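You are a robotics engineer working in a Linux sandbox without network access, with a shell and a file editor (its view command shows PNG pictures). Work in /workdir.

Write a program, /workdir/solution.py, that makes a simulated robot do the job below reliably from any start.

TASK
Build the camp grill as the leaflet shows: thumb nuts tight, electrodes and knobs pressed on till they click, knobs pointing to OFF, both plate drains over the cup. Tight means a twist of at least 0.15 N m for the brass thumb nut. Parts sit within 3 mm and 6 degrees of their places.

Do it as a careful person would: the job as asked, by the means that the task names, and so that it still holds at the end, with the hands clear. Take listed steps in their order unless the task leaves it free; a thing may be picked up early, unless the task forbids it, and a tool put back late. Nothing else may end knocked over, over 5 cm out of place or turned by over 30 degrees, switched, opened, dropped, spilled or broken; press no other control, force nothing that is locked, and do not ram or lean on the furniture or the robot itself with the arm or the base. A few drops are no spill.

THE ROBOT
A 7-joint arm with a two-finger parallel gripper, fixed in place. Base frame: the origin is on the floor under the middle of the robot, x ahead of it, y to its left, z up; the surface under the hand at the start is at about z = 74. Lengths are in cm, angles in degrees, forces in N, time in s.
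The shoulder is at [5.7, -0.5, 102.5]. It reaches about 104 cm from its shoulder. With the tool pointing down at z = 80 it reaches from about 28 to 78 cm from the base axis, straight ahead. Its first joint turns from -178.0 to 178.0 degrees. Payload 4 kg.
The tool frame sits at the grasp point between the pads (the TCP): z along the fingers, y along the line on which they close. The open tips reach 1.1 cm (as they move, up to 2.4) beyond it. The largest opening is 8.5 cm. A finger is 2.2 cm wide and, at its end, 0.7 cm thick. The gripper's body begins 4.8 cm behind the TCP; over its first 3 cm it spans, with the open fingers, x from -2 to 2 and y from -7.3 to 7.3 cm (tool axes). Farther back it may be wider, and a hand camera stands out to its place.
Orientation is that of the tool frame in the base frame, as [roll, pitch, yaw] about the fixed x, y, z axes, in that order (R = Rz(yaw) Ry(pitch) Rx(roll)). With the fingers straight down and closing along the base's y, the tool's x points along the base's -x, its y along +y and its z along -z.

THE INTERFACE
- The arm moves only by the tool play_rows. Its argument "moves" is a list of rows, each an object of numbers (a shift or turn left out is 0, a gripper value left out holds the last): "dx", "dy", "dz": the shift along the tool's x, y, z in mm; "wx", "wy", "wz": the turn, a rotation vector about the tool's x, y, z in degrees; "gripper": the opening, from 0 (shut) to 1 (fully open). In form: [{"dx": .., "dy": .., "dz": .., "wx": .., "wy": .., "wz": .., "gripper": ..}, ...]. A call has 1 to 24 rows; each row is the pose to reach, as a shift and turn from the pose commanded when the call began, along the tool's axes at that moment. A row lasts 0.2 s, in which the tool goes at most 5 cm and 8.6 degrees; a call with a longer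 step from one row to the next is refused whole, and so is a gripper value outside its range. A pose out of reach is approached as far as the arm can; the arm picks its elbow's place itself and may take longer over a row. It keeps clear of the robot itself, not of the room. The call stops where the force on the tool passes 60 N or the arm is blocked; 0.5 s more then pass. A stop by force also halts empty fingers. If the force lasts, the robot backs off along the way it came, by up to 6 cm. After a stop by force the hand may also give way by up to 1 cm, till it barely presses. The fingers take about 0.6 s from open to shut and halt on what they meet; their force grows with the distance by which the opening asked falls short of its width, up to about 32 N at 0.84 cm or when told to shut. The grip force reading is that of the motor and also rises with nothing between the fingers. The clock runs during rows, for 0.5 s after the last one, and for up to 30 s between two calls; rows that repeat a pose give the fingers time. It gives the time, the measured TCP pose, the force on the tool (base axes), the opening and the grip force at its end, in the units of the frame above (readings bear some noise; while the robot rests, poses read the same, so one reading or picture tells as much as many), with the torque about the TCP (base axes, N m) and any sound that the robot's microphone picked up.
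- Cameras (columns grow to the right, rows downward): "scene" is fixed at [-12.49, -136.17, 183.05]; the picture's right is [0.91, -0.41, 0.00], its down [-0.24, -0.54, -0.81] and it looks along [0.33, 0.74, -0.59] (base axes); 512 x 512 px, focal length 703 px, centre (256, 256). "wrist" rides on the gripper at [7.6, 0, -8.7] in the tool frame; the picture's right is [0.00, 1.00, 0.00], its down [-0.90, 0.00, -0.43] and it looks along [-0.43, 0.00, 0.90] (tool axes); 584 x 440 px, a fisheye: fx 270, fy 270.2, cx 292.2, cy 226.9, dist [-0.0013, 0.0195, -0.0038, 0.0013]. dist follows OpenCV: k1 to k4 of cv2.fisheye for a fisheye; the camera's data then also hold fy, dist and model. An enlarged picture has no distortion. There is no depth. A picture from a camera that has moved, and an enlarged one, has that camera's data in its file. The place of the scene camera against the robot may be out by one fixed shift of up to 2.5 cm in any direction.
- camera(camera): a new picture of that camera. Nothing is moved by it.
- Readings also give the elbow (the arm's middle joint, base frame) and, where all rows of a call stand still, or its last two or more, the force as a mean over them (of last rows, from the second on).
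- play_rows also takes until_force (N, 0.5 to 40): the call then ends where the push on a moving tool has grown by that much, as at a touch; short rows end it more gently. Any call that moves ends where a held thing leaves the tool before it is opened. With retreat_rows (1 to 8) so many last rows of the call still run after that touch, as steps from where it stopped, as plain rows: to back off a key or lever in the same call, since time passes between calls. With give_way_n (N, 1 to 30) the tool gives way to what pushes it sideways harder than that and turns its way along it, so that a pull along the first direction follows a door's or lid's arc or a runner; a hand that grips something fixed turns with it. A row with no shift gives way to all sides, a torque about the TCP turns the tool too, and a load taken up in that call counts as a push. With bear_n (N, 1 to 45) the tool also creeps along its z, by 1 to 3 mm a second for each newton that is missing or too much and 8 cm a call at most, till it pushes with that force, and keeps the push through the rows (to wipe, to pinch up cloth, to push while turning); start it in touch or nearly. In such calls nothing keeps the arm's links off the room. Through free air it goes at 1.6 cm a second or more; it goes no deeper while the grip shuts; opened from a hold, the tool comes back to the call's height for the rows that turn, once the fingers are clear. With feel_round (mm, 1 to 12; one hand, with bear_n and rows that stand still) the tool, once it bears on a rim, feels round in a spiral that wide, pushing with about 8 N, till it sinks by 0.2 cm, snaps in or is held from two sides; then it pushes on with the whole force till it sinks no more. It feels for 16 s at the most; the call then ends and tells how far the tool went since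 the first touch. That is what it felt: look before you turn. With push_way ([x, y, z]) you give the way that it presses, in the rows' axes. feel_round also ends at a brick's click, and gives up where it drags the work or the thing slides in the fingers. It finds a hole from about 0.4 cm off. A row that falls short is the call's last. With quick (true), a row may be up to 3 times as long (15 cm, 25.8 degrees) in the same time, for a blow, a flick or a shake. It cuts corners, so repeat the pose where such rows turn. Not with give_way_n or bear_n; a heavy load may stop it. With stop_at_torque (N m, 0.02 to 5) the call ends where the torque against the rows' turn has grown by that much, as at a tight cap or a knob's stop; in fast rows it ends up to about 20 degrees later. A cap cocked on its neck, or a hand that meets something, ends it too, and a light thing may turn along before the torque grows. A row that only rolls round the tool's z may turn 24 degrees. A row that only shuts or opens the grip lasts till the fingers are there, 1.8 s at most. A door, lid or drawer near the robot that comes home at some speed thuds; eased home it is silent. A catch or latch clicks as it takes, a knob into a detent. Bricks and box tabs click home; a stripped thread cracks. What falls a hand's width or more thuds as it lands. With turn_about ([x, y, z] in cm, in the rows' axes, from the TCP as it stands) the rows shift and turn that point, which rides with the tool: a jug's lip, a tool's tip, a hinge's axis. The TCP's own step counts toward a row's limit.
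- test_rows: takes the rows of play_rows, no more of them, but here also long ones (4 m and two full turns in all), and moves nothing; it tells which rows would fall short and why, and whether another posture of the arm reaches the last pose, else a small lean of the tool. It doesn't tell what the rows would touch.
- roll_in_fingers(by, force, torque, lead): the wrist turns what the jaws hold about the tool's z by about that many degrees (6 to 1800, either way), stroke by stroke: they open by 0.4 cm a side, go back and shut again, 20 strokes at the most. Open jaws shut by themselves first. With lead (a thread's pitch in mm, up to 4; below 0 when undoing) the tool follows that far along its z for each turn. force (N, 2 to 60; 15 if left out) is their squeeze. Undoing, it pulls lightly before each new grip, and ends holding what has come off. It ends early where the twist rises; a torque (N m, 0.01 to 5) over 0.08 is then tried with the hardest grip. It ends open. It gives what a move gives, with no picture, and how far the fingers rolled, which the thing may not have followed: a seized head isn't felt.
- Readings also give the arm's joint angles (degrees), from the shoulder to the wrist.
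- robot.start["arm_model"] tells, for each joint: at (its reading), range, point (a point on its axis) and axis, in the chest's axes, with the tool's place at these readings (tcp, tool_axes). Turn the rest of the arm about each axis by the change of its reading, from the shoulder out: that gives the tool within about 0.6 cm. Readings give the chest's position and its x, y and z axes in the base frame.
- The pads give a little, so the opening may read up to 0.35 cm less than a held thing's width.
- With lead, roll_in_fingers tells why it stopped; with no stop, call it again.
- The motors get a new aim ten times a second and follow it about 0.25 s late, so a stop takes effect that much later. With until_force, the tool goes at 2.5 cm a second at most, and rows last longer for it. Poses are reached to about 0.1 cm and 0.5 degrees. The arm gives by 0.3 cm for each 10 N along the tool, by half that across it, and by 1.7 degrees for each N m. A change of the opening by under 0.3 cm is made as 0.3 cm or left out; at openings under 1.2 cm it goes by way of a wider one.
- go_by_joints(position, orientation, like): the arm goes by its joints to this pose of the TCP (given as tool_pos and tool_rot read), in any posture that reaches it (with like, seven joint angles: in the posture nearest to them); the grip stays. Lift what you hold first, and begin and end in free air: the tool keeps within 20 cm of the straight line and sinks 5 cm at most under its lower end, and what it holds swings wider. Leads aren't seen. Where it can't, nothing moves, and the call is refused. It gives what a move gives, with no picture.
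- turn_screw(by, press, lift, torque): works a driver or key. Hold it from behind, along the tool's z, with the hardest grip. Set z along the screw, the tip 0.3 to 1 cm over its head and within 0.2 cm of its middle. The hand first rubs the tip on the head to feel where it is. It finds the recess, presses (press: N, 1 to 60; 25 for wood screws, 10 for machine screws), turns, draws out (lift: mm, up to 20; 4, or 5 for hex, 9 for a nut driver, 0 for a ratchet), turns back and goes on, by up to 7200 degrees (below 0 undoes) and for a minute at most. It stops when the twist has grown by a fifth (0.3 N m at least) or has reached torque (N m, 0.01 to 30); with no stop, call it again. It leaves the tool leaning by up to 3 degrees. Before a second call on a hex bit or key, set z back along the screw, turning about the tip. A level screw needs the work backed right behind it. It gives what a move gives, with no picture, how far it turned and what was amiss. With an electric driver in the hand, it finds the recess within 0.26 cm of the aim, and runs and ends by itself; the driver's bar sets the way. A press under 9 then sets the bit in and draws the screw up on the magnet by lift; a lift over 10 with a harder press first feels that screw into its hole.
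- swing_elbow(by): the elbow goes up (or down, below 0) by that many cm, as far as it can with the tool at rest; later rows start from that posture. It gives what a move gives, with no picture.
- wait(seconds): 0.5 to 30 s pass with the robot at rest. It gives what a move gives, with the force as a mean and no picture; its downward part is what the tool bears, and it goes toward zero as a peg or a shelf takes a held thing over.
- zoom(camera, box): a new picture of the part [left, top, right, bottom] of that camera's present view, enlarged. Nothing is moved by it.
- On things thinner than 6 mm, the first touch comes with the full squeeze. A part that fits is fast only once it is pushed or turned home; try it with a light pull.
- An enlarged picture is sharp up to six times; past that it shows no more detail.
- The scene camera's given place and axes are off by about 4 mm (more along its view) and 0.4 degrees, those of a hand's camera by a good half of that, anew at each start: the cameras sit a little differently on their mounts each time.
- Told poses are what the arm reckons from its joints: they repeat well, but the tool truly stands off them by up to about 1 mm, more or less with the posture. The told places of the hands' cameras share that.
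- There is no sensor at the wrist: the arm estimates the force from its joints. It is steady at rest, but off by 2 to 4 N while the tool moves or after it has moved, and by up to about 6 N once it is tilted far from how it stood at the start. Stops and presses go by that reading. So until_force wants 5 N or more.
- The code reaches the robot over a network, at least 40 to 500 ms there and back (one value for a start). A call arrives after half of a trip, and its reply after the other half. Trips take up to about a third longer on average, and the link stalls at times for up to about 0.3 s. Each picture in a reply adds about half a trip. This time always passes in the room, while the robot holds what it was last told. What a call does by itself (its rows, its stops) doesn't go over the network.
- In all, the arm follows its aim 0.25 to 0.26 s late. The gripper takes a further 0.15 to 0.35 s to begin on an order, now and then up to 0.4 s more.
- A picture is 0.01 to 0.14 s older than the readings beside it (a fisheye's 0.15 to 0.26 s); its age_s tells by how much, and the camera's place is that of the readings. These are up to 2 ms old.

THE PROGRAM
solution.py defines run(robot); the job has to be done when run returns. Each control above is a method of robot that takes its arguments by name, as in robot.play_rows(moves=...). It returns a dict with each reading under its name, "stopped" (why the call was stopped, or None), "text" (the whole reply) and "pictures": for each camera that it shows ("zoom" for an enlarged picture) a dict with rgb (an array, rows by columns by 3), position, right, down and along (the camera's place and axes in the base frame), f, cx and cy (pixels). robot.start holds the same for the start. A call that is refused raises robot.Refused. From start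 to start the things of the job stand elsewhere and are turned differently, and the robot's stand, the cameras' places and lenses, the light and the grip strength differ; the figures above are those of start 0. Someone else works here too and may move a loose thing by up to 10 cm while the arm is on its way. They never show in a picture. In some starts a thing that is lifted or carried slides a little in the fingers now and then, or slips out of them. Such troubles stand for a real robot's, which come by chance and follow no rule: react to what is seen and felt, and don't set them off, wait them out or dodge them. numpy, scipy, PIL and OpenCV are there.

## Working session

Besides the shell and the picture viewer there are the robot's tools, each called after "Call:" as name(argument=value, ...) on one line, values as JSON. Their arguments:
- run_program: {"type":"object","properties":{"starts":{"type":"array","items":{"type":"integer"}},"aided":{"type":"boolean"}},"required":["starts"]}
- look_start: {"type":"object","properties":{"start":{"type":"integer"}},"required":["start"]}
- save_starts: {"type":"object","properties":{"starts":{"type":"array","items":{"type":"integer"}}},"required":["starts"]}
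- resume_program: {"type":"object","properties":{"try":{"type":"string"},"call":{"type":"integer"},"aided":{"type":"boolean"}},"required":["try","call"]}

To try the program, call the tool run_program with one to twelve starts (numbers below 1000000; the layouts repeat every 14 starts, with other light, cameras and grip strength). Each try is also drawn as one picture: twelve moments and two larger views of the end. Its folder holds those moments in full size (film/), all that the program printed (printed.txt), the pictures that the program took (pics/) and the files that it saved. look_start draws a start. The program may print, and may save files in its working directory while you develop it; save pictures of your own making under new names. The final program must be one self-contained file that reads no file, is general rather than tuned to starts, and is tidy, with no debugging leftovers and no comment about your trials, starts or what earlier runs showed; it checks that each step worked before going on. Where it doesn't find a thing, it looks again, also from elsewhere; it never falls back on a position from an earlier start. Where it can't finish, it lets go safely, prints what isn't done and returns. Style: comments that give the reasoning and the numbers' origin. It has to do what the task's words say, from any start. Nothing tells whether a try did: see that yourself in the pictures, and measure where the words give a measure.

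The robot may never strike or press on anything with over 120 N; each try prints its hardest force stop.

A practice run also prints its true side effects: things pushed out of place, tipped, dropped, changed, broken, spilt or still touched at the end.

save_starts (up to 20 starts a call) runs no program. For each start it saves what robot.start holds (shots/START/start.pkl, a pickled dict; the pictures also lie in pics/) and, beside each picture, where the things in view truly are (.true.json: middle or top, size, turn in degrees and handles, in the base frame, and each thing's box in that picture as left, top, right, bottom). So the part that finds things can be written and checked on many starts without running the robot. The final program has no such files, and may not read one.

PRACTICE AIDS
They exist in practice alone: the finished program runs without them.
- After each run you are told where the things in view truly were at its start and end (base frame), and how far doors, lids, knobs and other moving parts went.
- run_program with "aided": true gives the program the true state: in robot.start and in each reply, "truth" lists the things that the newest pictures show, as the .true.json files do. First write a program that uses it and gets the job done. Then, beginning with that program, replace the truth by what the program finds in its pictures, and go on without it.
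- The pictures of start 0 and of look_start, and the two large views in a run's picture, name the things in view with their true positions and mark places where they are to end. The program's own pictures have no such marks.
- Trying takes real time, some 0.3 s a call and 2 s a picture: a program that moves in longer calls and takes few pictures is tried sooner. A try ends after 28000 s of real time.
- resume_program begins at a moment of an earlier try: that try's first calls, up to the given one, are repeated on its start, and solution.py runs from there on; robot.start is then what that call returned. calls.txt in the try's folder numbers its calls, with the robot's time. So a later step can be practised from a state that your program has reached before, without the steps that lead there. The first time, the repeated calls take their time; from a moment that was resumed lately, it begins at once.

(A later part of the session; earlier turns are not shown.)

```bash
cd /workdir && cat src/i_job.py
```

```text
# ---------------------------------------------------------------- getting about, and looking

def calibrate(shape, T, pictures):
    """Finds the wrist camera's error on its mount, along with the pose of a shape seen with the hand turned several ways."""
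    freedom = np.diag([0.3, 0.3, 0.3, 0, 0, 1])[[0, 1, 2, 5]]
    spread = np.r_[np.ones(4), [0.15] * 3, [0.2] * 3]  # the mount is off by some 2.5 mm and 0.25 degrees in all
    mount, so_far = np.eye(4), np.zeros(10)
    for width in (6, 4, 2.5, 1.6, 1.3, 1.3):
        pivot = apply(T, shape.middle)
        found = [Edges(shape, T, picture, 0.5, 1500) for picture in pictures]
        jacobians = [np.c_[e.motion(pivot) @ freedom.T, -e.motion(e.picture.eye) @ in_axes(e.picture.pose, np.eye(6)).T] for e in found]
        step = settle(found, jacobians, spread, 0 * spread, so_far, (width, width, 0.8 * width, 0.8 * width))
        so_far += step
        T, mount = moved(T, step[:4] @ freedom, pivot), mount @ moved(np.eye(4), step[4:], np.zeros(3))
        for picture in pictures:
            picture.mount = mount
    return T, mount


def around(points, margin):
    """The corners of an upright box round these points."""
    points = np.reshape(points, (-1, 3))
    return np.array(list(itertools.product(*zip(points.min(0) - margin, points.max(0) + margin))))


TABLE = 74.0  # the table's height as told, used until it is measured
WHOLE_TABLE = (-40, -100), (120, 110)
# What a part may be mistaken for from afar: itself with its ends swapped, or a burner on the table for one in its cradle.
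DOUBLES = {'electrode': [turned(np.eye(4), rot(EY, 180), 0.9 * EZ)], 'knob': [flat_pose(0, 0, 0, 180)],
           'burner': [pose(rot(EX, 4 * s), 0.58 * s * EZ) for s in (-1, 1)],
           **{kind: [flat_pose(0, 1.23, 0, 180)] for kind in ('flat plate', 'ribbed plate')}}


class Scout:
    """Moves the hand about the table, with or without a load, and keeps the picture of the world up to date."""

    def __init__(self, robot):
        self.arm = Arm(robot)
        self.model = self.arm.model
        self.mishaps = Trouble, robot.Refused, ValueError  # the last comes from fits to pictures that show too little
        self.world = None
        self.held = self.in_hand = None  # the part in the fingers, and its pose in the tool's frame

    def load(self):
        return np.zeros((0, 3)) if self.held is None else apply(self.in_hand, thing_cloud(self.held.kind))

    def hover(self, T, opening, least=HOVER):
        """The pose over T at which the hand and its load are 1.5 cm clear of all that is below."""
        points = np.r_[WRIST_CLOUD, finger_cloud(round(opening, 1)), self.load()]
        return shifted(T, EZ * max(least, min(14, 1.6 - self.world.relief(self.held).above(apply(T, points), 1.6))))

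    def in_reach(self, T):
        """T itself, or else the nearest pose at its height that the arm can take."""
        outward = towards(heading(T[:3, 3] - self.model.column))
        poses = [shifted(T, by * outward) for by in sorted(range(-12, 7), key=abs)]
        return next((other for other in poses if self.model.ease(other) > 0), T)

    def travel(self, T, opening=None):
        path = route(self.model, self.world.relief(self.held), self.arm.pose, self.in_reach(T), max(self.arm.width, opening or 0), self.load())
        self.arm.follow(path, 1.0 if self.held is None else 0.5, opening)
        self.arm.raise_elbow()

    def rise(self, least):
        """Straight up till the hand is clear, as far as the arm reaches."""
        poses = [between(self.arm.pose, self.hover(self.arm.pose, self.arm.width, least), t) for t in np.linspace(1, 0, 15)]
        self.arm.go(next((T for T in poses if self.model.ease(T) > -5), poses[-1]), 0.4, strict=False)

    def swing(self, polar):
        """A move by the joints, high over all that stands on the table; a wide one is split, as it has to stay near a straight line."""
        here = self.model.polar(self.arm.pose)
        for v in np.linspace(here, polar, int(abs(polar[0] - here[0]) / 70) + 2)[1:]:
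            for further in (0, 7, 14):  # with the elbow further ahead there is more room round the robot's own stand
                try:
                    self.arm.reset(self.model.from_polar(v + (0, further, 0, 0, 0, 0)))
                    break
                except self.arm.robot.Refused:
                    log('refused', v, further, sys.exc_info()[1])
                    continue

    def stand_by(self):
        """To a high pose with the elbow well ahead; with the elbow over the shoulder, rows of poses can wind the first joint to its stop."""
        self.swing([self.model.polar(self.arm.pose)[0], 48, TABLE + 30, 0, 0, 0])

    def locate(self, thing, T, pictures, freedom, pivot=None):
        """Fits a thing to fresh pictures, minding that the hand and the things near it hide some of it."""
        if self.held:
            self.held.pose = self.arm.pose @ self.in_hand
        others = [(other.shape, other.pose, 0.03) for other in self.world.things
                  if other not in thing.parts and np.linalg.norm((other.middle - T[:3, 3])[:2]) < 15 + other.shape.radius]
        for picture in pictures:
            picture.blockers[1:] = others
        return fit(thing.shape, T, pictures, freedom, pivot)

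    def locate_widening(self, thing, T, pictures, freedoms, pivot=None, good=0.45):
        """Tries the wider of two freedoms only where the narrow one fits poorly; in a good fit half or more of the edges show."""
        narrow = self.locate(thing, T, pictures, freedoms[0], pivot)
        wide = self.locate(thing, T, pictures, freedoms[1], pivot) if narrow[1] < good else narrow
        return wide if wide[1] > narrow[1] + 0.05 else narrow

    def pictures_of(self, thing):
        """A close picture from where the hand is. A guard is edge on from there, so a second one is taken from its side."""
        pictures = [self.arm.look(around(thing.corners, 1.5 if 'plate' in thing.kind else 0.8))]
        if 'guard' in thing.kind:
            side = thing.pose[:3, 1] * np.sign(thing.pose[:2, 1] @ (self.model.column - thing.middle)[:2])
            self.travel(self.hover(shifted(self.arm.pose, 7 * side * [1, 1, 0]), self.arm.width, 0))
            pictures.append(self.arm.look(around(thing.corners, 0.8)))
        return pictures

    def sweep(self, middle):
        """Eight pictures in a fan round this bearing, by turns of the near and of the far half of the table."""
        pictures = []
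        for i, bearing in enumerate(np.linspace(-63, 63, 8) * (1 if self.model.polar(self.arm.pose)[0] < middle else -1)):
            self.swing([middle + bearing, *((38, TABLE + 33, 0, 0), (52, TABLE + 33, 0, -25))[i % 2], 0])
            pictures.append(self.arm.look())
        return pictures

    def survey(self):
        """Finds the box, calibrates the camera on it, and lists the kit."""
        arm, start = self.arm, self.arm.robot.start
        pictures = [Picture(data) for data in start['pictures'].values()]
        first = Overview(pictures, *WHOLE_TABLE, TABLE, wood_colour(pictures[:1])).candidates('box', 1)
        here = self.model.polar(arm.pose)
        middle = heading(first[0][1][:3, 3] - self.model.column) if first else here[0]
        self.swing([here[0], 42, TABLE + 36, 0, 0, 70 * np.sign(start['joint angles'][6])])
        pictures = []
        for bearing in (middle, middle + 27, middle - 27):
            pictures += self.sweep(bearing)
            wood = wood_colour(pictures)
            score, box = (recognise(Overview(pictures, *WHOLE_TABLE, TABLE, wood), 'box', 1) or [(0, None)])[0]
            if score > LIKELY['box']:
                break
        else:
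            raise Trouble('the fire box is not to be seen')
        box.pose = fit(box.shape, box.pose, best_views(pictures, box, 4), np.diag([0.4, 0.4, 0.8, 0, 0, 1])[[0, 1, 2, 5]])[0]
        self.calibrate(box)
        for picture in pictures:
            picture.mount = arm.mount
        overview = Overview(pictures, *WHOLE_TABLE, box.pose[2, 3], wood)
        self.world = World(box, wood, overview)
        self.world.take_stock(overview)
        self.stand_by()

    def calibrate(self, box):
        arm, middle, pictures = self.arm, apply(box.pose, (0, 0, 5)), []
        bearing = heading(middle - self.model.column)
        for turn, lean in ((-120, 0), (0, -25), (120, 0), (0, 0)):
            R = rot(EZ, bearing) @ rot(EY, lean) @ hand_down(turn)
            eye = middle - (36 if lean else 33) * R @ rot(EY, -12) @ EZ  # 12 degrees off the tool's axis is the middle of the free view
            self.swing(self.model.polar(pose(R, eye - R @ arm.camera[:3, 3])))
            pictures.append(arm.look(box.corners))
        box.pose = fit(box.shape, box.pose, pictures, on_table(0.3, 1))[0]
        box.pose, arm.mount = calibrate(box.shape, box.pose, pictures)
        # The pads stand about 1 mm off the told pose, and it is they that have to meet the parts.
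        arm.grip(3.0)
        pads = pads_shape(arm.width)
        picture = arm.look(apply(arm.pose, pads.corners))
        picture.blockers = []
        T, shown = fit(pads, arm.pose, [picture], np.diag([0.2, 0.2, 0.2, 0, 0, 0])[:3], keep=lambda p: (p[:, 0] > 0.6) | (abs(p[:, 1]) < 1.75))
        if shown > 0.3:
            # Along the fingers, though, it is the camera that is in doubt, as it has seen the box only from above.
            deep = (inv(arm.told) @ T)[2, 3]
            arm.mount, box.pose = shifted(arm.mount, -deep * arm.camera[2, :3]), shifted(box.pose, deep * EZ)
            arm.aim = T @ flat_pose(0, 0, -deep)
            arm.offset = inv(arm.told) @ arm.aim
        log('mount', arm.mount[:3, 3], rotvec(arm.mount), 'pads', arm.offset[:3, 3], shown, 'box', box.pose[:3, 3], heading(box.pose[:3, 0]))

    def views(self, point, span):
        """Three pictures of all within `span` of a point: from over it and from either side, and the closer the smaller the span."""
        bearing, reach = self.model.polar(pose(hand_down(0), point))[:2]
        radius, pictures = np.clip(reach - 7, 28, 62), []
        for side in (-1, 0, 1):
            T = self.model.from_polar([bearing + side * np.degrees((4 + 0.4 * span) / (radius + 7)), radius, point[2] + 5 + 0.9 * span, 0,
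                                       -np.clip(1.2 * (reach - radius), 0, 40), 0])
            self.travel(self.hover(T, FULL_OPENING, 0), FULL_OPENING)
            pictures.append(self.arm.look(np.concatenate([circle(*point[:2], point[2] + z, span) for z in (-1, 2)])))
        return pictures

    def examine(self, thing, span=1.5):
        """Finds how a part lies that may lie any way, from three close pictures; if it is not there, it is struck off."""
        world = self.world
        pictures = self.views(thing.middle, thing.shape.radius + span)
        world.lose(thing)
        evidence, seen = (search(thing.kind, pictures, world, thing.middle, span, thing.pose) or [(0, thing)])[0]
        log('examine', thing.kind, evidence, seen.middle, seen.middle - thing.middle, 'tilt', angle(seen.pose[:3, 2], EZ))
        # A part scores 0.3 or more, even half hidden, and clutter about 0.1; where a look or a grab came to nothing, more is asked.
        if evidence < 0.2 + 0.06 * world.doubt(seen):
            world.misses.append(thing.middle)
            raise Trouble(f'the {thing.kind} is not where it was')
        thing.pose = steadied(seen)
        world.things.append(thing)

    def look_round(self, kind, point):
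        """The likeliest few places of a part within about 15 cm of a point."""
        point, likely = np.r_[point[:2], self.world.level + 1], []
        for evidence, thing in search(kind, self.views(point, 17), self.world, point, 15):
            log('wide', kind, point[:2], evidence, thing.middle)
            if evidence > 0.15 + 0.1 * self.world.doubt(thing) and all(np.linalg.norm(thing.middle - other.middle) > 2 for other in likely):
                likely.append(thing)
        return likely[:3]

    def look_over(self, kind, aside):
        """Takes stock of the whole table again, from other places than before; returns what is new of a kind."""
        world, known = self.world, self.world.all(kind)
        self.travel(self.model.from_polar([self.model.polar(self.arm.pose)[0], 46, TABLE + 33, 0, 0, 0]), FULL_OPENING)
        pictures = self.sweep(heading(world.box.middle - self.model.column) + aside)
        self.stand_by()
        world.take_stock(Overview(pictures, *WHOLE_TABLE, world.level, world.wood))
        new = [thing for thing in world.all(kind) if thing not in known]
        world.things = [thing for thing in world.things if thing not in new]
        return new

    def muster(self, kind):
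        """Hunts while a part of this kind is missing: patch by patch, ever further from where it was lost, and twice over the whole table."""
        world = self.world
        patches = [world.lost.get(kind, world.box.middle)]
        distances = np.linalg.norm((world.bare - patches[0])[:, :2], axis=1)
        for i in np.argsort(distances) if world.lacks(kind) else ():
            if np.linalg.norm((patches - world.bare[i])[:, :2], axis=1).min() > min(24, 10 + distances[i] / 4):
                patches.append(world.bare[i])
        looks = [(self.look_round, patch) for patch in patches]
        for look, where in looks[:1] + [(self.look_over, 9)] + looks[1:8] + [(self.look_over, -9)] + looks[8:]:
            for thing in (self.attempt(look, kind, where) or []) if world.lacks(kind) else ():
                if world.lacks(kind):
                    thing.fallen, thing.mishaps = True, world.doubt(thing)
                    world.things.append(thing)
                    self.attempt(self.examine, thing)
        if world.lacks(kind):
            raise Trouble(f'a {kind} is not to be found')

    def attempt(self, look, *arguments):
        """Takes a look that may come to nothing."""
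        try:
            return look(*arguments)
        except self.mishaps:
            log('no luck', sys.exc_info()[1])
            return None

    def find_box(self):
        box = self.world.box
        pictures = self.views(box.middle, 22)
        for score, seen in recognise(Overview(pictures, box.middle - 32, box.middle + 32, self.world.level, self.world.wood), 'box', 1):
            log('box again', score, (seen.pose - box.pose)[:3, 3])
            if score > LIKELY['box']:
                self.world.shift(box, fit(self.world.assembly(box).shape, seen.pose, pictures, on_table(0.4, 2))[0])

    def inspect(self, thing):
        """Looks closely at a thing where it is thought to rest, and corrects its pose."""
        world, pictures = self.world, self.pictures_of(thing)
        freedom, starts = thing.freedom(0.35, 10 if thing.shape.radius < 3 else 2), [thing.pose]
        if thing.middle[2] < world.level + 1.8:
            doubles = [thing.pose @ T for T in DOUBLES.get(thing.kind, ())]
            starts += [T for T in doubles if 0.5 < apply(T, thing.shape.middle)[2] - world.level < 1.8]
< truncated lines 255-379 >
....end[:3, 2], EZ))
                return self.close_on(thing, self.move.grasp, -RUN_UP * T[:3, 2])
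            path = tow(world, self.model, thing, goal)
            span = self.draw(thing, path, FULL_OPENING, 1.0) if path else self.draw(thing, shove(world, self.model, thing), 0.0, 0.5)
        raise Trouble(f'the hand cannot get at the {thing.kind}')

    def lift(self):
        """Lifts the held part clear; returns False if it does not give to a light pull."""
        heavy = 'plate' in self.held.kind  # a plate weighs 5 N
        start = self.arm.aim
        if self.arm.touch(shifted(start, 1.5 * EZ), 14 if heavy else 8, 0.4) > 0.6:
            self.arm.touch(start)
            return False
        self.rise(1.5)
        if heavy:
            self.weigh_up(self.arm.look(self.held_points()))
            self.rise(0)
        return True

    # ---- bringing

    def held_points(self):
        return apply(self.arm.pose @ self.in_hand, self.held.shape.corners)

    def weigh_up(self, picture, deeper=0.015):
        """Measures how the held part sits in the fingers: it may have slid along the pads, or turned between them."""
        thing, arm = self.held, self.arm
        pinch = np.array([0, 0, tip(arm.holding) - 0.8])
        if 'plate' in thing.kind:
            # A plate sags till its wall, 1.55 cm of which is in the grip, has wedged the pads apart.
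            sag = np.degrees(max(0, arm.width - arm.holding) / 1.45)
            side = np.sign(apply(self.in_hand, thing.shape.middle)[1])
            self.in_hand, self.sag = turned(self.in_hand, rot(EX, side * (sag - self.sag)), pinch), sag
        # One picture tells depth only by size, to about 1 mm; the height at which the part was taken is better known.
        twist, lean = np.array(TWIST.get(thing.kind, (1, 3, 0.7))), np.hypot(*(self.move.start @ self.move.grasp.pose)[:2, 2])
        spreads = [0.2, 0.04, deeper + 0.1 * lean, *twist], [0.6, 0.08, 0.4, *3 * twist]
        T, shown = self.locate_widening(thing, arm.pose @ self.in_hand, [picture], [in_axes(arm.pose, np.diag(x)) for x in spreads],
                                        apply(arm.pose, pinch), 0.75 if thing.kind in GUARDS else 0.45)
        log('in hand', apply(inv(arm.pose) @ T @ inv(self.in_hand), pinch) - pinch, rotvec(inv(arm.pose) @ T @ inv(self.in_hand)), shown, self.sag)
        if shown > 0.25:
            self.in_hand = inv(arm.pose) @ T

    def tool_for(self, place, above=0.0):
        return shifted(place @ inv(self.in_hand), above * EZ)

    def let_go(self, aside=np.zeros(3)):
        arm, thing = self.arm, self.held
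        thing.pose, self.held = arm.pose @ self.in_hand, None
        arm.grip(arm.width + self.move.grasp.gap - self.move.grasp.width)
        if aside.any():
            arm.go(shifted(arm.pose, aside), 0.2)
        self.rise(4)

    def seat(self, place, base):
        """Lowers the held part into its place; where it lands on a rim, it measures again and tries a little to one side."""
        arm, kind = self.arm, self.held.kind
        (entry, proud), local = SEATING[kind], inv(base.pose) @ place
        # Right over its slot, a guard would hide the clips. It also comes in higher, as one of its ends may hang low.
        outward = (kind in GUARDS) * (0.7 * EZ + 2.5 * place[:3, 1] * np.sign(place[:2, 1] @ (place[:2, 3] - base.middle[:2])))
        clear = entry + 0.5 + outward[2]
        for attempt, nudge in enumerate(NUDGES):
            arm.touch(shifted(self.tool_for(place, entry + 0.8), outward), 8)
            picture = arm.look(around(np.r_[self.held_points(), apply(place, self.held.shape.corners)], 1.5))
            self.weigh_up(picture, 0.1 if attempt else 0.015)
            place = self.sight(base, local, picture)
            aim = place @ flat_pose(*nudge, 0)
            arm.go(self.tool_for(aim, clear), 0.2)
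            log('aim', nudge, (arm.pose - self.tool_for(aim))[:3, 3], rotvec(arm.pose @ inv(self.tool_for(aim))))
            arm.clicked = False
            height = arm.touch(self.tool_for(aim, -0.5), 5, 0.25) - 0.5
            borne = arm.reply['stopped'] and height > -0.35
            log('landed', height, (arm.pose - self.tool_for(aim))[:2, 3], brief(arm))
            # A small part is held right over its hole, so it stands the push with which the hand feels round for that.
            if kind in PEGS and proud < height < entry + 0.35:
                arm.play([arm.aim] * 2, bear_n=9, feel_round=3, push_way=(-arm.aim[2, :3]).tolist())
                log('felt', (arm.pose - self.tool_for(aim))[:3, 3], brief(arm), arm.reply['text'].splitlines()[-1])
                height = (arm.pose - self.tool_for(aim))[2, 3]
                aim = shifted(aim, (arm.pose - self.tool_for(aim))[:3, 3] * (1, 1, 0))
            if height < proud and (borne or base.kind == 'block'):
                return aim
            arm.go(shifted(arm.aim, (clear - height) * EZ), 0.2)
        raise Trouble(f'the {kind} does not go into its place')

    def press_home(self):
        """Presses ever harder till the catch is heard; push fits take up to 30 N."""
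        arm = self.arm
        for force in (10, 15, 21, 30):
            if not arm.clicked:
                start = arm.aim
                if not arm.push(shifted(start, -1.6 * EZ), force, 0.12):
                    arm.go(start, 0.1)
                log('press', force, brief(arm))
        return arm.clicked

    def screw_on(self):
        """Runs the nut down in half turns till it is tight."""
        arm, nut = self.arm, self.held
        nut.pose, self.held = arm.pose @ self.in_hand, None
        centred = pose(hand_down(heading(arm.pose[:3, 0])), nut.pose[:3, 3] + (tip(2.1) + 0.95) * EZ)
        rolled = total = 0.0

        def roll(by, lead=0.0, **options):
            # Faster than 11 degrees a row, the last joint lags and the elbow swings out to make up for it.
            nonlocal rolled
            turns = np.linspace(0, by, int(abs(by) / 11) + 2)[1:]
            rows = [arm.aim @ flat_pose(0, 0, lead * turn / 360, turn) for turn in turns]
            goal = centred @ flat_pose(0, 0, PITCH * total / 360, rolled + by)
            stopped = arm.play(rows + [goal] * 2 * (lead == 0), **options)['stopped']
            rolled += by + wrap(heading((inv(goal) @ arm.pose)[:3, 0]))
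            return stopped

        def resists():
            # The twist reading is too rough for 0.15 N m. But the lobes wedge the pads apart only from 0.25 N m on,
            # even in a weak grip, and that shows plainly in the opening.
            widths = [arm.width]
            while len(widths) < 4 or (len(widths) < 9 and np.ptp(widths[-4:]) > 0.04):
                roll(8, PITCH)
                widths.append(arm.width)
                log('probe', brief(arm))
                if widths[-1] > min(widths) + 0.1:
                    return True
            return False

        while total < 3600:  # the thread has six turns
            arm.grip(3.2)
            roll(-60 * round((rolled + 75) / 60))  # back by whole lobes
            arm.grip(0)
            before = rolled
            stopped = roll(180, PITCH, stop_at_torque=0.25)
            log('stroke', total + rolled - before, brief(arm), arm.reply['joint angles'][2], (arm.pose - centred)[:3, 3])
            if (stopped or total > 1700) and resists():
                log('tight', total + rolled - before)
                arm.grip(3.2)
                self.rise(4)
                return True
            total += rolled - before
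            nut.pose[2, 3] = arm.pose[2, 3] - tip(2.1) - 0.95
        raise Trouble('the nut does not get tight')

    def bring(self):
        """Carries the held part to the end of its move and sets it down there, still holding it."""
        arm, (_, _, place, base) = self.arm, self.move
        self.travel(self.hover(self.tool_for(place), arm.width, 4))
        if base is None:
            arm.touch(self.tool_for(place, 1.2))
            self.weigh_up(arm.look(around(self.held_points(), 0.8)))
            arm.go(self.tool_for(place, 1.0), 0.2)
            arm.touch(self.tool_for(place, -0.15), 5, 0.25)
        else:
            self.move = self.move._replace(end=self.seat(place, base))

    def sits(self, thing, local):
        """Checks by eye that a part that was let go has stayed in its place."""
        self.travel(self.hover(self.arm.pose, FULL_OPENING, 0), FULL_OPENING)
        pictures = self.pictures_of(thing)
        goal = self.sight(self.world.box, local, pictures[-1])
        spread = np.diag([0.2, 0.2, 0.25, 3, 3, 2])
        T, shown = self.locate_widening(thing, goal, pictures, [spread, 3 * spread])
        thing.pose = self.world.box.pose @ local @ inv(goal) @ T
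        log('check', thing.kind, (inv(goal) @ T)[:3, 3], rotvec(inv(goal) @ T), shown)
        if shown < 0.22:
            raise Trouble(f'the {thing.kind} has not stayed in its place')
        # A guard is seen less exactly, and leans; but it is either down in both clips, or 2 cm higher at one end at least.
        return near(goal, T, 1.1, 7) and abs(T[2, 3] - goal[2, 3]) < 0.55 if thing.kind in GUARDS else near(goal, T, 0.33, 5)

    def fit_part(self, thing, place):
        """Brings a part to its place in the grill, in as many moves as that takes, and fastens it."""
        world = self.world
        for _ in range(8):
            goal = world.box.pose @ place
            (self.take_fallen if thing.fallen else self.take)(thing, goal)
            local = inv(world.box.pose) @ self.move.end
            # A part that is on its stud, socket or stem from an earlier try may be fast there already.
            fast = not self.lift()
            if not fast:
                self.bring()
            elif thing.kind not in PEGS or np.linalg.norm((thing.pose - goal)[:3, 3]) > 1.2:
                self.let_go()
                raise Trouble(f'the {thing.kind} is stuck')
            elif thing.kind == 'knob':  # it has left OFF, and its stem with it
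                self.arm.go(self.tool_for(self.move.end), 0.1)
            end, base = self.move[2:]
            if base is world.box and thing.kind == 'nut':
                done = self.screw_on()
            else:
                done = fast or base is world.box and (thing.kind not in PEGS or self.press_home())
                self.let_go(-RUN_UP * self.arm.pose[:3, 2] * (thing.fallen and base is None))
            thing.pose = shifted(end, (base.pose[2, 3] + BLOCK_TOP - end[2, 3]) * EZ) if base and base.kind == 'block' else end
            thing.fallen &= base is None
            if done and (thing.kind in ('nut', 'electrode') or self.sits(thing, local)):
                thing.placed = True
                return
        raise Trouble(f'the {thing.kind} will not stay in its place')

    # ---- the guards' rack

    def slide(self, rack, move):
        """Drags the rack over the table by a cheek, with the guards that stand in it."""
        self.move, rack.pose = move, move.start
        self.travel(self.hover(rack.pose @ move.grasp.pose, FULL_OPENING), FULL_OPENING)
        self.inspect(rack)
        self.way_back = self.way_back or Move(move.grasp, None, rack.pose, None)
        start, back = rack.pose, -0.8 * rack.pose[:3, 1]  # the fingers come down short of the guard, which leans
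        self.close_on(rack, move.grasp, back)
        short = self.arm.touch(self.tool_for(move.end, 0.15), 15)
        log('slid', short, brief(self.arm))
        self.let_go(back)
        end, rack.pose = rack.pose, start
        self.world.shift(rack, flat_pose(*end[:2, 3], self.world.level, heading(end[:3, 0])))
        if short > 1.5:
            raise Trouble('the rack met something on its way')

    def return_rack(self):
        rack, (grasp, _, home, _) = self.world.all('rack')[0], self.way_back
        self.slide(rack, Move(grasp, min((rack.pose @ T for T in HALF_TURNS), key=lambda T: angle(T[:3, 0], home[:3, 0])), home, None))

    # ---- the steps, and what to do when one goes wrong

    def free_hand(self):
        """Returns a held part to where it was taken from, or else lowers it onto what is below; then backs off."""
        arm = self.arm
        if arm.holding and self.held:
            try:
                self.move = self.move._replace(end=self.move.start, base=None)
                self.lift()
                self.bring()
            except self.mishaps:
                if arm.holding:
                    arm.touch(shifted(arm.pose, (self.world.level - self.held_points()[:, 2].min()) * EZ))
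        if self.held and arm.holding:
            self.let_go()
        elif self.held:
            self.held.pose = arm.pose @ self.in_hand
            if self.held.kind in KIT:
                self.world.lose(self.held)
            self.held = None
        arm.grip(max(arm.width + 0.9, 2.2))
        self.rise(HOVER)
        if abs(arm.reply['joint angles'][2]) > 50:
            self.rise(TABLE + 30 - arm.pose[2, 3])
            self.stand_by()

    def persist(self, kinds, action, *arguments):
        """Carries out an action on parts of these kinds; after a mishap it frees the hand, looks again and starts afresh."""
        world = self.world
        for tries_left in reversed(range(TRIES)):
            for kind in kinds:
                self.muster(kind)
            self.target, doubt = None, world.doubt(world.box)
            try:
                return action(*arguments)
            except self.mishaps:
                log('TROUBLE', sys.exc_info()[1], brief(self.arm))
                if not tries_left:
                    raise
                self.attempt(self.free_hand)
                if self.target:
                    self.target.fallen, self.target.mishaps = True, self.target.mishaps + 1
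                if world.doubt(world.box) > doubt:
                    self.attempt(self.find_box)

    def fill_one(self, places):
        """Fits a part to one of these places, and strikes that off."""
        world = self.world
        pairs = pair_up(world, self.model, places)
        # A guard can only be drawn out straight up, so a rack beyond that reach is slid nearer.
        if any(cost >= 99 and thing in world.racked() for cost, thing, _ in pairs) and not any(thing.fallen for _, thing, _ in pairs):
            rack = world.all('rack')[0]
            self.slide(rack, nearer_place(world, self.model, rack, world.racked()))
            pairs = pair_up(world, self.model, places)

        def rank(pair):
            # A fallen part may be in the way. Else the easiest goes first and makes room for its neighbour; but only the first plate
            # has both side walls free, and the long guard is best carried while the others are not yet up.
            cost, thing, _ = pair
            return not thing.fallen, cost >= 99, thing.kind != 'back guard', -cost if 'plate' in thing.kind else cost

        _, self.target, i = min(pairs, key=rank)
        self.fit_part(self.target, places[i][1])
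        del places[i]
```

```bash
cd /workdir && sed -n 252,385p src/i_job.py; cat src/z_run.py
```

```text
        if thing.middle[2] < world.level + 1.8:
            doubles = [thing.pose @ T for T in DOUBLES.get(thing.kind, ())]
            starts += [T for T in doubles if 0.5 < apply(T, thing.shape.middle)[2] - world.level < 1.8]
        elif thing.kind in PEGS:
            freedom = np.r_[freedom, [(0, 0, 0.2, 0, 0, 0)]]
        fits = [self.locate(thing, T, pictures, freedom) for T in starts]
        # A plate's outline is nearly the same both ways round, so its drain lip has to decide.
        signs = [signs_shown(Thing(thing.kind, T), coloured(pictures, world.wood)) if 'plate' in thing.kind else 1 for T, _ in fits]
        T, shown = fits[np.argmax(np.multiply(signs, [shown for _, shown in fits]))]
        log('fits', [shown for _, shown in fits], signs)
        log('inspect', thing.kind, (T - thing.pose)[:3, 3], rotvec(T @ inv(thing.pose)), shown)
        # A thing that has been found again in the same place is there, however faint its edges.
        if shown < (0.22 if world.doubt(thing) else 0.35):
            world.misses.append(thing.middle)
            raise Trouble(f'the {thing.kind} is not where it was')
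        thing.pose = T
        # A full cradle hardly shows from afar; but a burner that lies high tells where it is, but for which of two notches.
        if thing.kind == 'burner' and 1.2 < thing.middle[2] - world.level < 1.8:
            world.things = [other for other in world.things if other.kind != 'cradle']
            cradle = Thing('cradle', flat_pose(*T[:2, 3], world.level, heading(T[:3, 0])))
            fits = [self.locate(cradle, cradle.pose @ flat_pose(x, -1.66, 0), pictures, on_table(0.15, 0.5)) for x in (-2.5, 2.5)]
            log('cradle', [(T[:2, 3], shown) for T, shown in fits])
            cradle.pose = max(fits, key=lambda x: x[1])[0]
            world.things.append(cradle)

    def sight(self, base, local, picture):
        """Measures the box or the block round a place on it, with the arm as it stands now; returns where that place is."""
        place = base.pose @ local
        spreads = (0.15, 0.15, 0.05, 0, 0, 0.15 if base.kind == 'box' else 1.5), (0.7, 0.7, 0.05, 0, 0, 2.5)
        narrow, wide = (np.diag(x)[[0, 1, 2, 5]] for x in spreads)
        # With so many parallel edges, even a wrong fit may reach 0.55.
        T, shown = self.locate_widening(self.world.assembly(base), base.pose, [picture], [narrow, wide], place[:3, 3], 0.65)
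        log('sight', (T @ local - place)[:3, 3], rotvec(inv(base.pose) @ T)[2], shown)
        if shown < 0.22:
            self.world.misses.append(base.middle)
            raise Trouble(f'the {base.kind} is not where it was')
        if not near(T @ local, place, 0.3, 1):  # more than the arm's own errors: it has been pushed
            self.world.shift(base, T)
        # The parts have some play in the box, so the last word is with its own edges.
        return self.locate(base, T, [picture], 0.5 * narrow, place[:3, 3])[0] @ local


# ---------------------------------------------------------------- the job

# For each part: how far over its place it first meets the box, and the most by which it may stand proud once it is in.
# Nuts rest on their thread, and electrodes and knobs on their catch; each limit lies half way to the lowest wrong landing.
# A guard that has entered its clips may be askew in the fingers, and rights itself once it is let go.
SEATING = {'burner': (1.6, 0.35), 'nut': (1.2, 0.95), 'electrode': (1.3, 0.6), 'tent': (0.6, 0.3), 'knob': (1.4, 0.85), 'cup': (2.1, 0.6),
           'flat plate': (0.8, 0.4), 'ribbed plate': (0.8, 0.4), 'back guard': (2.0, 1.6), 'side guard': (2.0, 1.6)}
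# The fits have about 1 mm of play a side, so aims 1.2 mm apart cannot all miss.
NUDGES = [(0, 0)] * 2 + [tuple(r * towards(a)[:2]) for r, turns in ((0.12, (90, 270, 0, 180)), (0.22, range(45, 405, 45))) for a in turns]
PEGS = ('nut', 'electrode', 'knob')
PITCH = 0.08  # of the studs' M5 thread
TRIES = 10
# How far a part may be turned in the fingers about the tool's axes (degrees): the pads fix two of the turns of most.
TWIST = {'burner': (1, 3, 0.7), 'nut': (1, 3, 6), 'flat plate': (4, 2, 0.5), 'ribbed plate': (4, 2, 0.5),
         'back guard': (0.4, 0.7, 0.4), 'side guard': (0.4, 0.7, 0.4)}


class Job(Scout):
    def __init__(self, robot):
        super().__init__(robot)
        self.move = None  # the move under way
        self.target = None  # the part that it is for
        self.way_back = None  # the move that returns the rack to where it stood
        self.sag = 0.0

    # ---- taking

    def close_on(self, thing, grasp, aside=np.zeros(3)):
        """Comes down round a thing, or else to one side of it and then in, and grips it."""
        arm, T = self.arm, thing.pose @ grasp.pose
        self.travel(self.hover(shifted(T, aside), FULL_OPENING, HOVER - aside[2]), grasp.gap)
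        # A heavy plate needs the whole height of its wall in the grip: there the pads go on till they touch.
        deeper, way = 0.5 * ('plate' in thing.kind), unit(-aside) if aside.any() else -EZ
        short = arm.touch(shifted(T, aside)) if aside.any() else 0
        if short < 0.3:
            short = arm.touch(shifted(T, deeper * way)) - deeper
        log('down', short, (arm.pose - T)[:3, 3])
        if short > 0.3:
            raise Trouble(f'the fingers met something on their way to the {thing.kind}')
        missed_by = (inv(arm.pose) @ T)[:3, 3] * (1, 0, 1)
        arm.grip(0)
        log('width', arm.width, arm.reply['gripper_force'])
        if abs(arm.width - grasp.width) > min(0.2 + 0.1 * grasp.width, 0.45, 0.7 * grasp.width if arm.width < grasp.width else 1):
            self.world.misses += [thing.middle] * (arm.width < 0.1)
            raise Trouble(f'the fingers missed the {thing.kind}')
        arm.holding, self.held, self.in_hand, self.sag = arm.width, thing, shifted(inv(grasp.pose), missed_by), 0.0

    def take(self, thing, goal):
        """Picks a thing up for the first move toward its goal."""
        seen_from = None
        for _ in range(3):
            moves = plan(self.world, self.model, thing, goal)[1]
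            if not moves:
                raise Trouble(f'the hand cannot get at the {thing.kind}')
            self.move, thing.pose = moves[0], moves[0].start
            T = thing.pose @ self.move.grasp.pose
            if seen_from is not None and near(T, seen_from, 2, 20):
                break
            log('take', thing.kind, [GRASPS[thing.kind].index(m.grasp) for m in moves], self.model.polar(T), '->', self.model.polar(self.move.end @ self.move.grasp.pose))
            self.travel(self.hover(T, FULL_OPENING), FULL_OPENING)
            seen_from = T
            self.inspect(thing)
        self.close_on(thing, self.move.grasp)

    def draw(self, thing, path, opening, share):
        """Presses on a thing and draws it along by about a share of the hand's way; returns how far it may then be from its pose."""
        arm = self.arm
        self.travel(self.hover(path[0], opening, 4), opening)
        arm.touch(shifted(path[0], -EZ), 6, 0.3)
        start = arm.pose
        arm.drag(path)
        log('drawn', opening, self.model.polar(path[0]), (path[-1] - path[0])[:3, 3], rotvec(path[-1] @ inv(path[0])), 'got', (arm.pose - start)[:3, 3], rotvec(arm.pose @ inv(start)), brief(arm))
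        thing.pose, thing.mishaps = between(thing.pose, arm.pose @ inv(start) @ thing.pose, share), thing.mishaps + 1
        self.rise(4)
        return 1.5 + (1.05 - share) * np.linalg.norm((arm.pose - start)[:2, 3])

    def take_fallen(self, thing, goal):
        """Picks up a part that may lie any way; one that the hand cannot get round is first drawn into the open."""
        world, span = self.world, 1.5
        for _ in range(9 if thing.kind in GUARDS else 4):
            self.examine(thing, span)
            moves = plan(world, self.model, thing, goal)[1] or righting(world, self.model, thing)
            if moves:
                self.move, thing.pose = moves[0], moves[0].start
                T = thing.pose @ self.move.grasp.pose
                log('take fallen', thing.kind, type(self.move.grasp).__name__, self.move.grasp.width, self.model.polar(T), '->', self.model.polar(self.move.end @ self.move.grasp.pose), 'tilt', angle(self.move.end[:3, 2], EZ))
                return self.close_on(thing, self.move.grasp, -RUN_UP * T[:3, 2])
            path = tow(world, self.model, thing, goal)
            span = self.draw(thing, path, FULL_OPENING, 1.0) if path else self.draw(thing, shove(world, self.model, thing), 0.0, 0.5)
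        raise Trouble(f'the hand cannot get at the {thing.kind}')

    def lift(self):


def run(robot):
    job, open_places = Job(robot), {step: list(places) for step, places in STEPS.items()}
    try:
        job.survey()
        for places in open_places.values():
            while places:
                job.persist(dict(places), job.fill_one, places)
        if job.way_back:
            job.persist((), job.return_rack)
        job.rise(12)
        print('The grill is built.')
    except Exception as trouble:  # whatever it is, the hand has to be made safe
        print(f'Stopped, as {trouble}. Not done:', '; '.join(step for step, places in open_places.items() if places) or 'rack put back')
        if job.world:
            job.attempt(job.free_hand)
```

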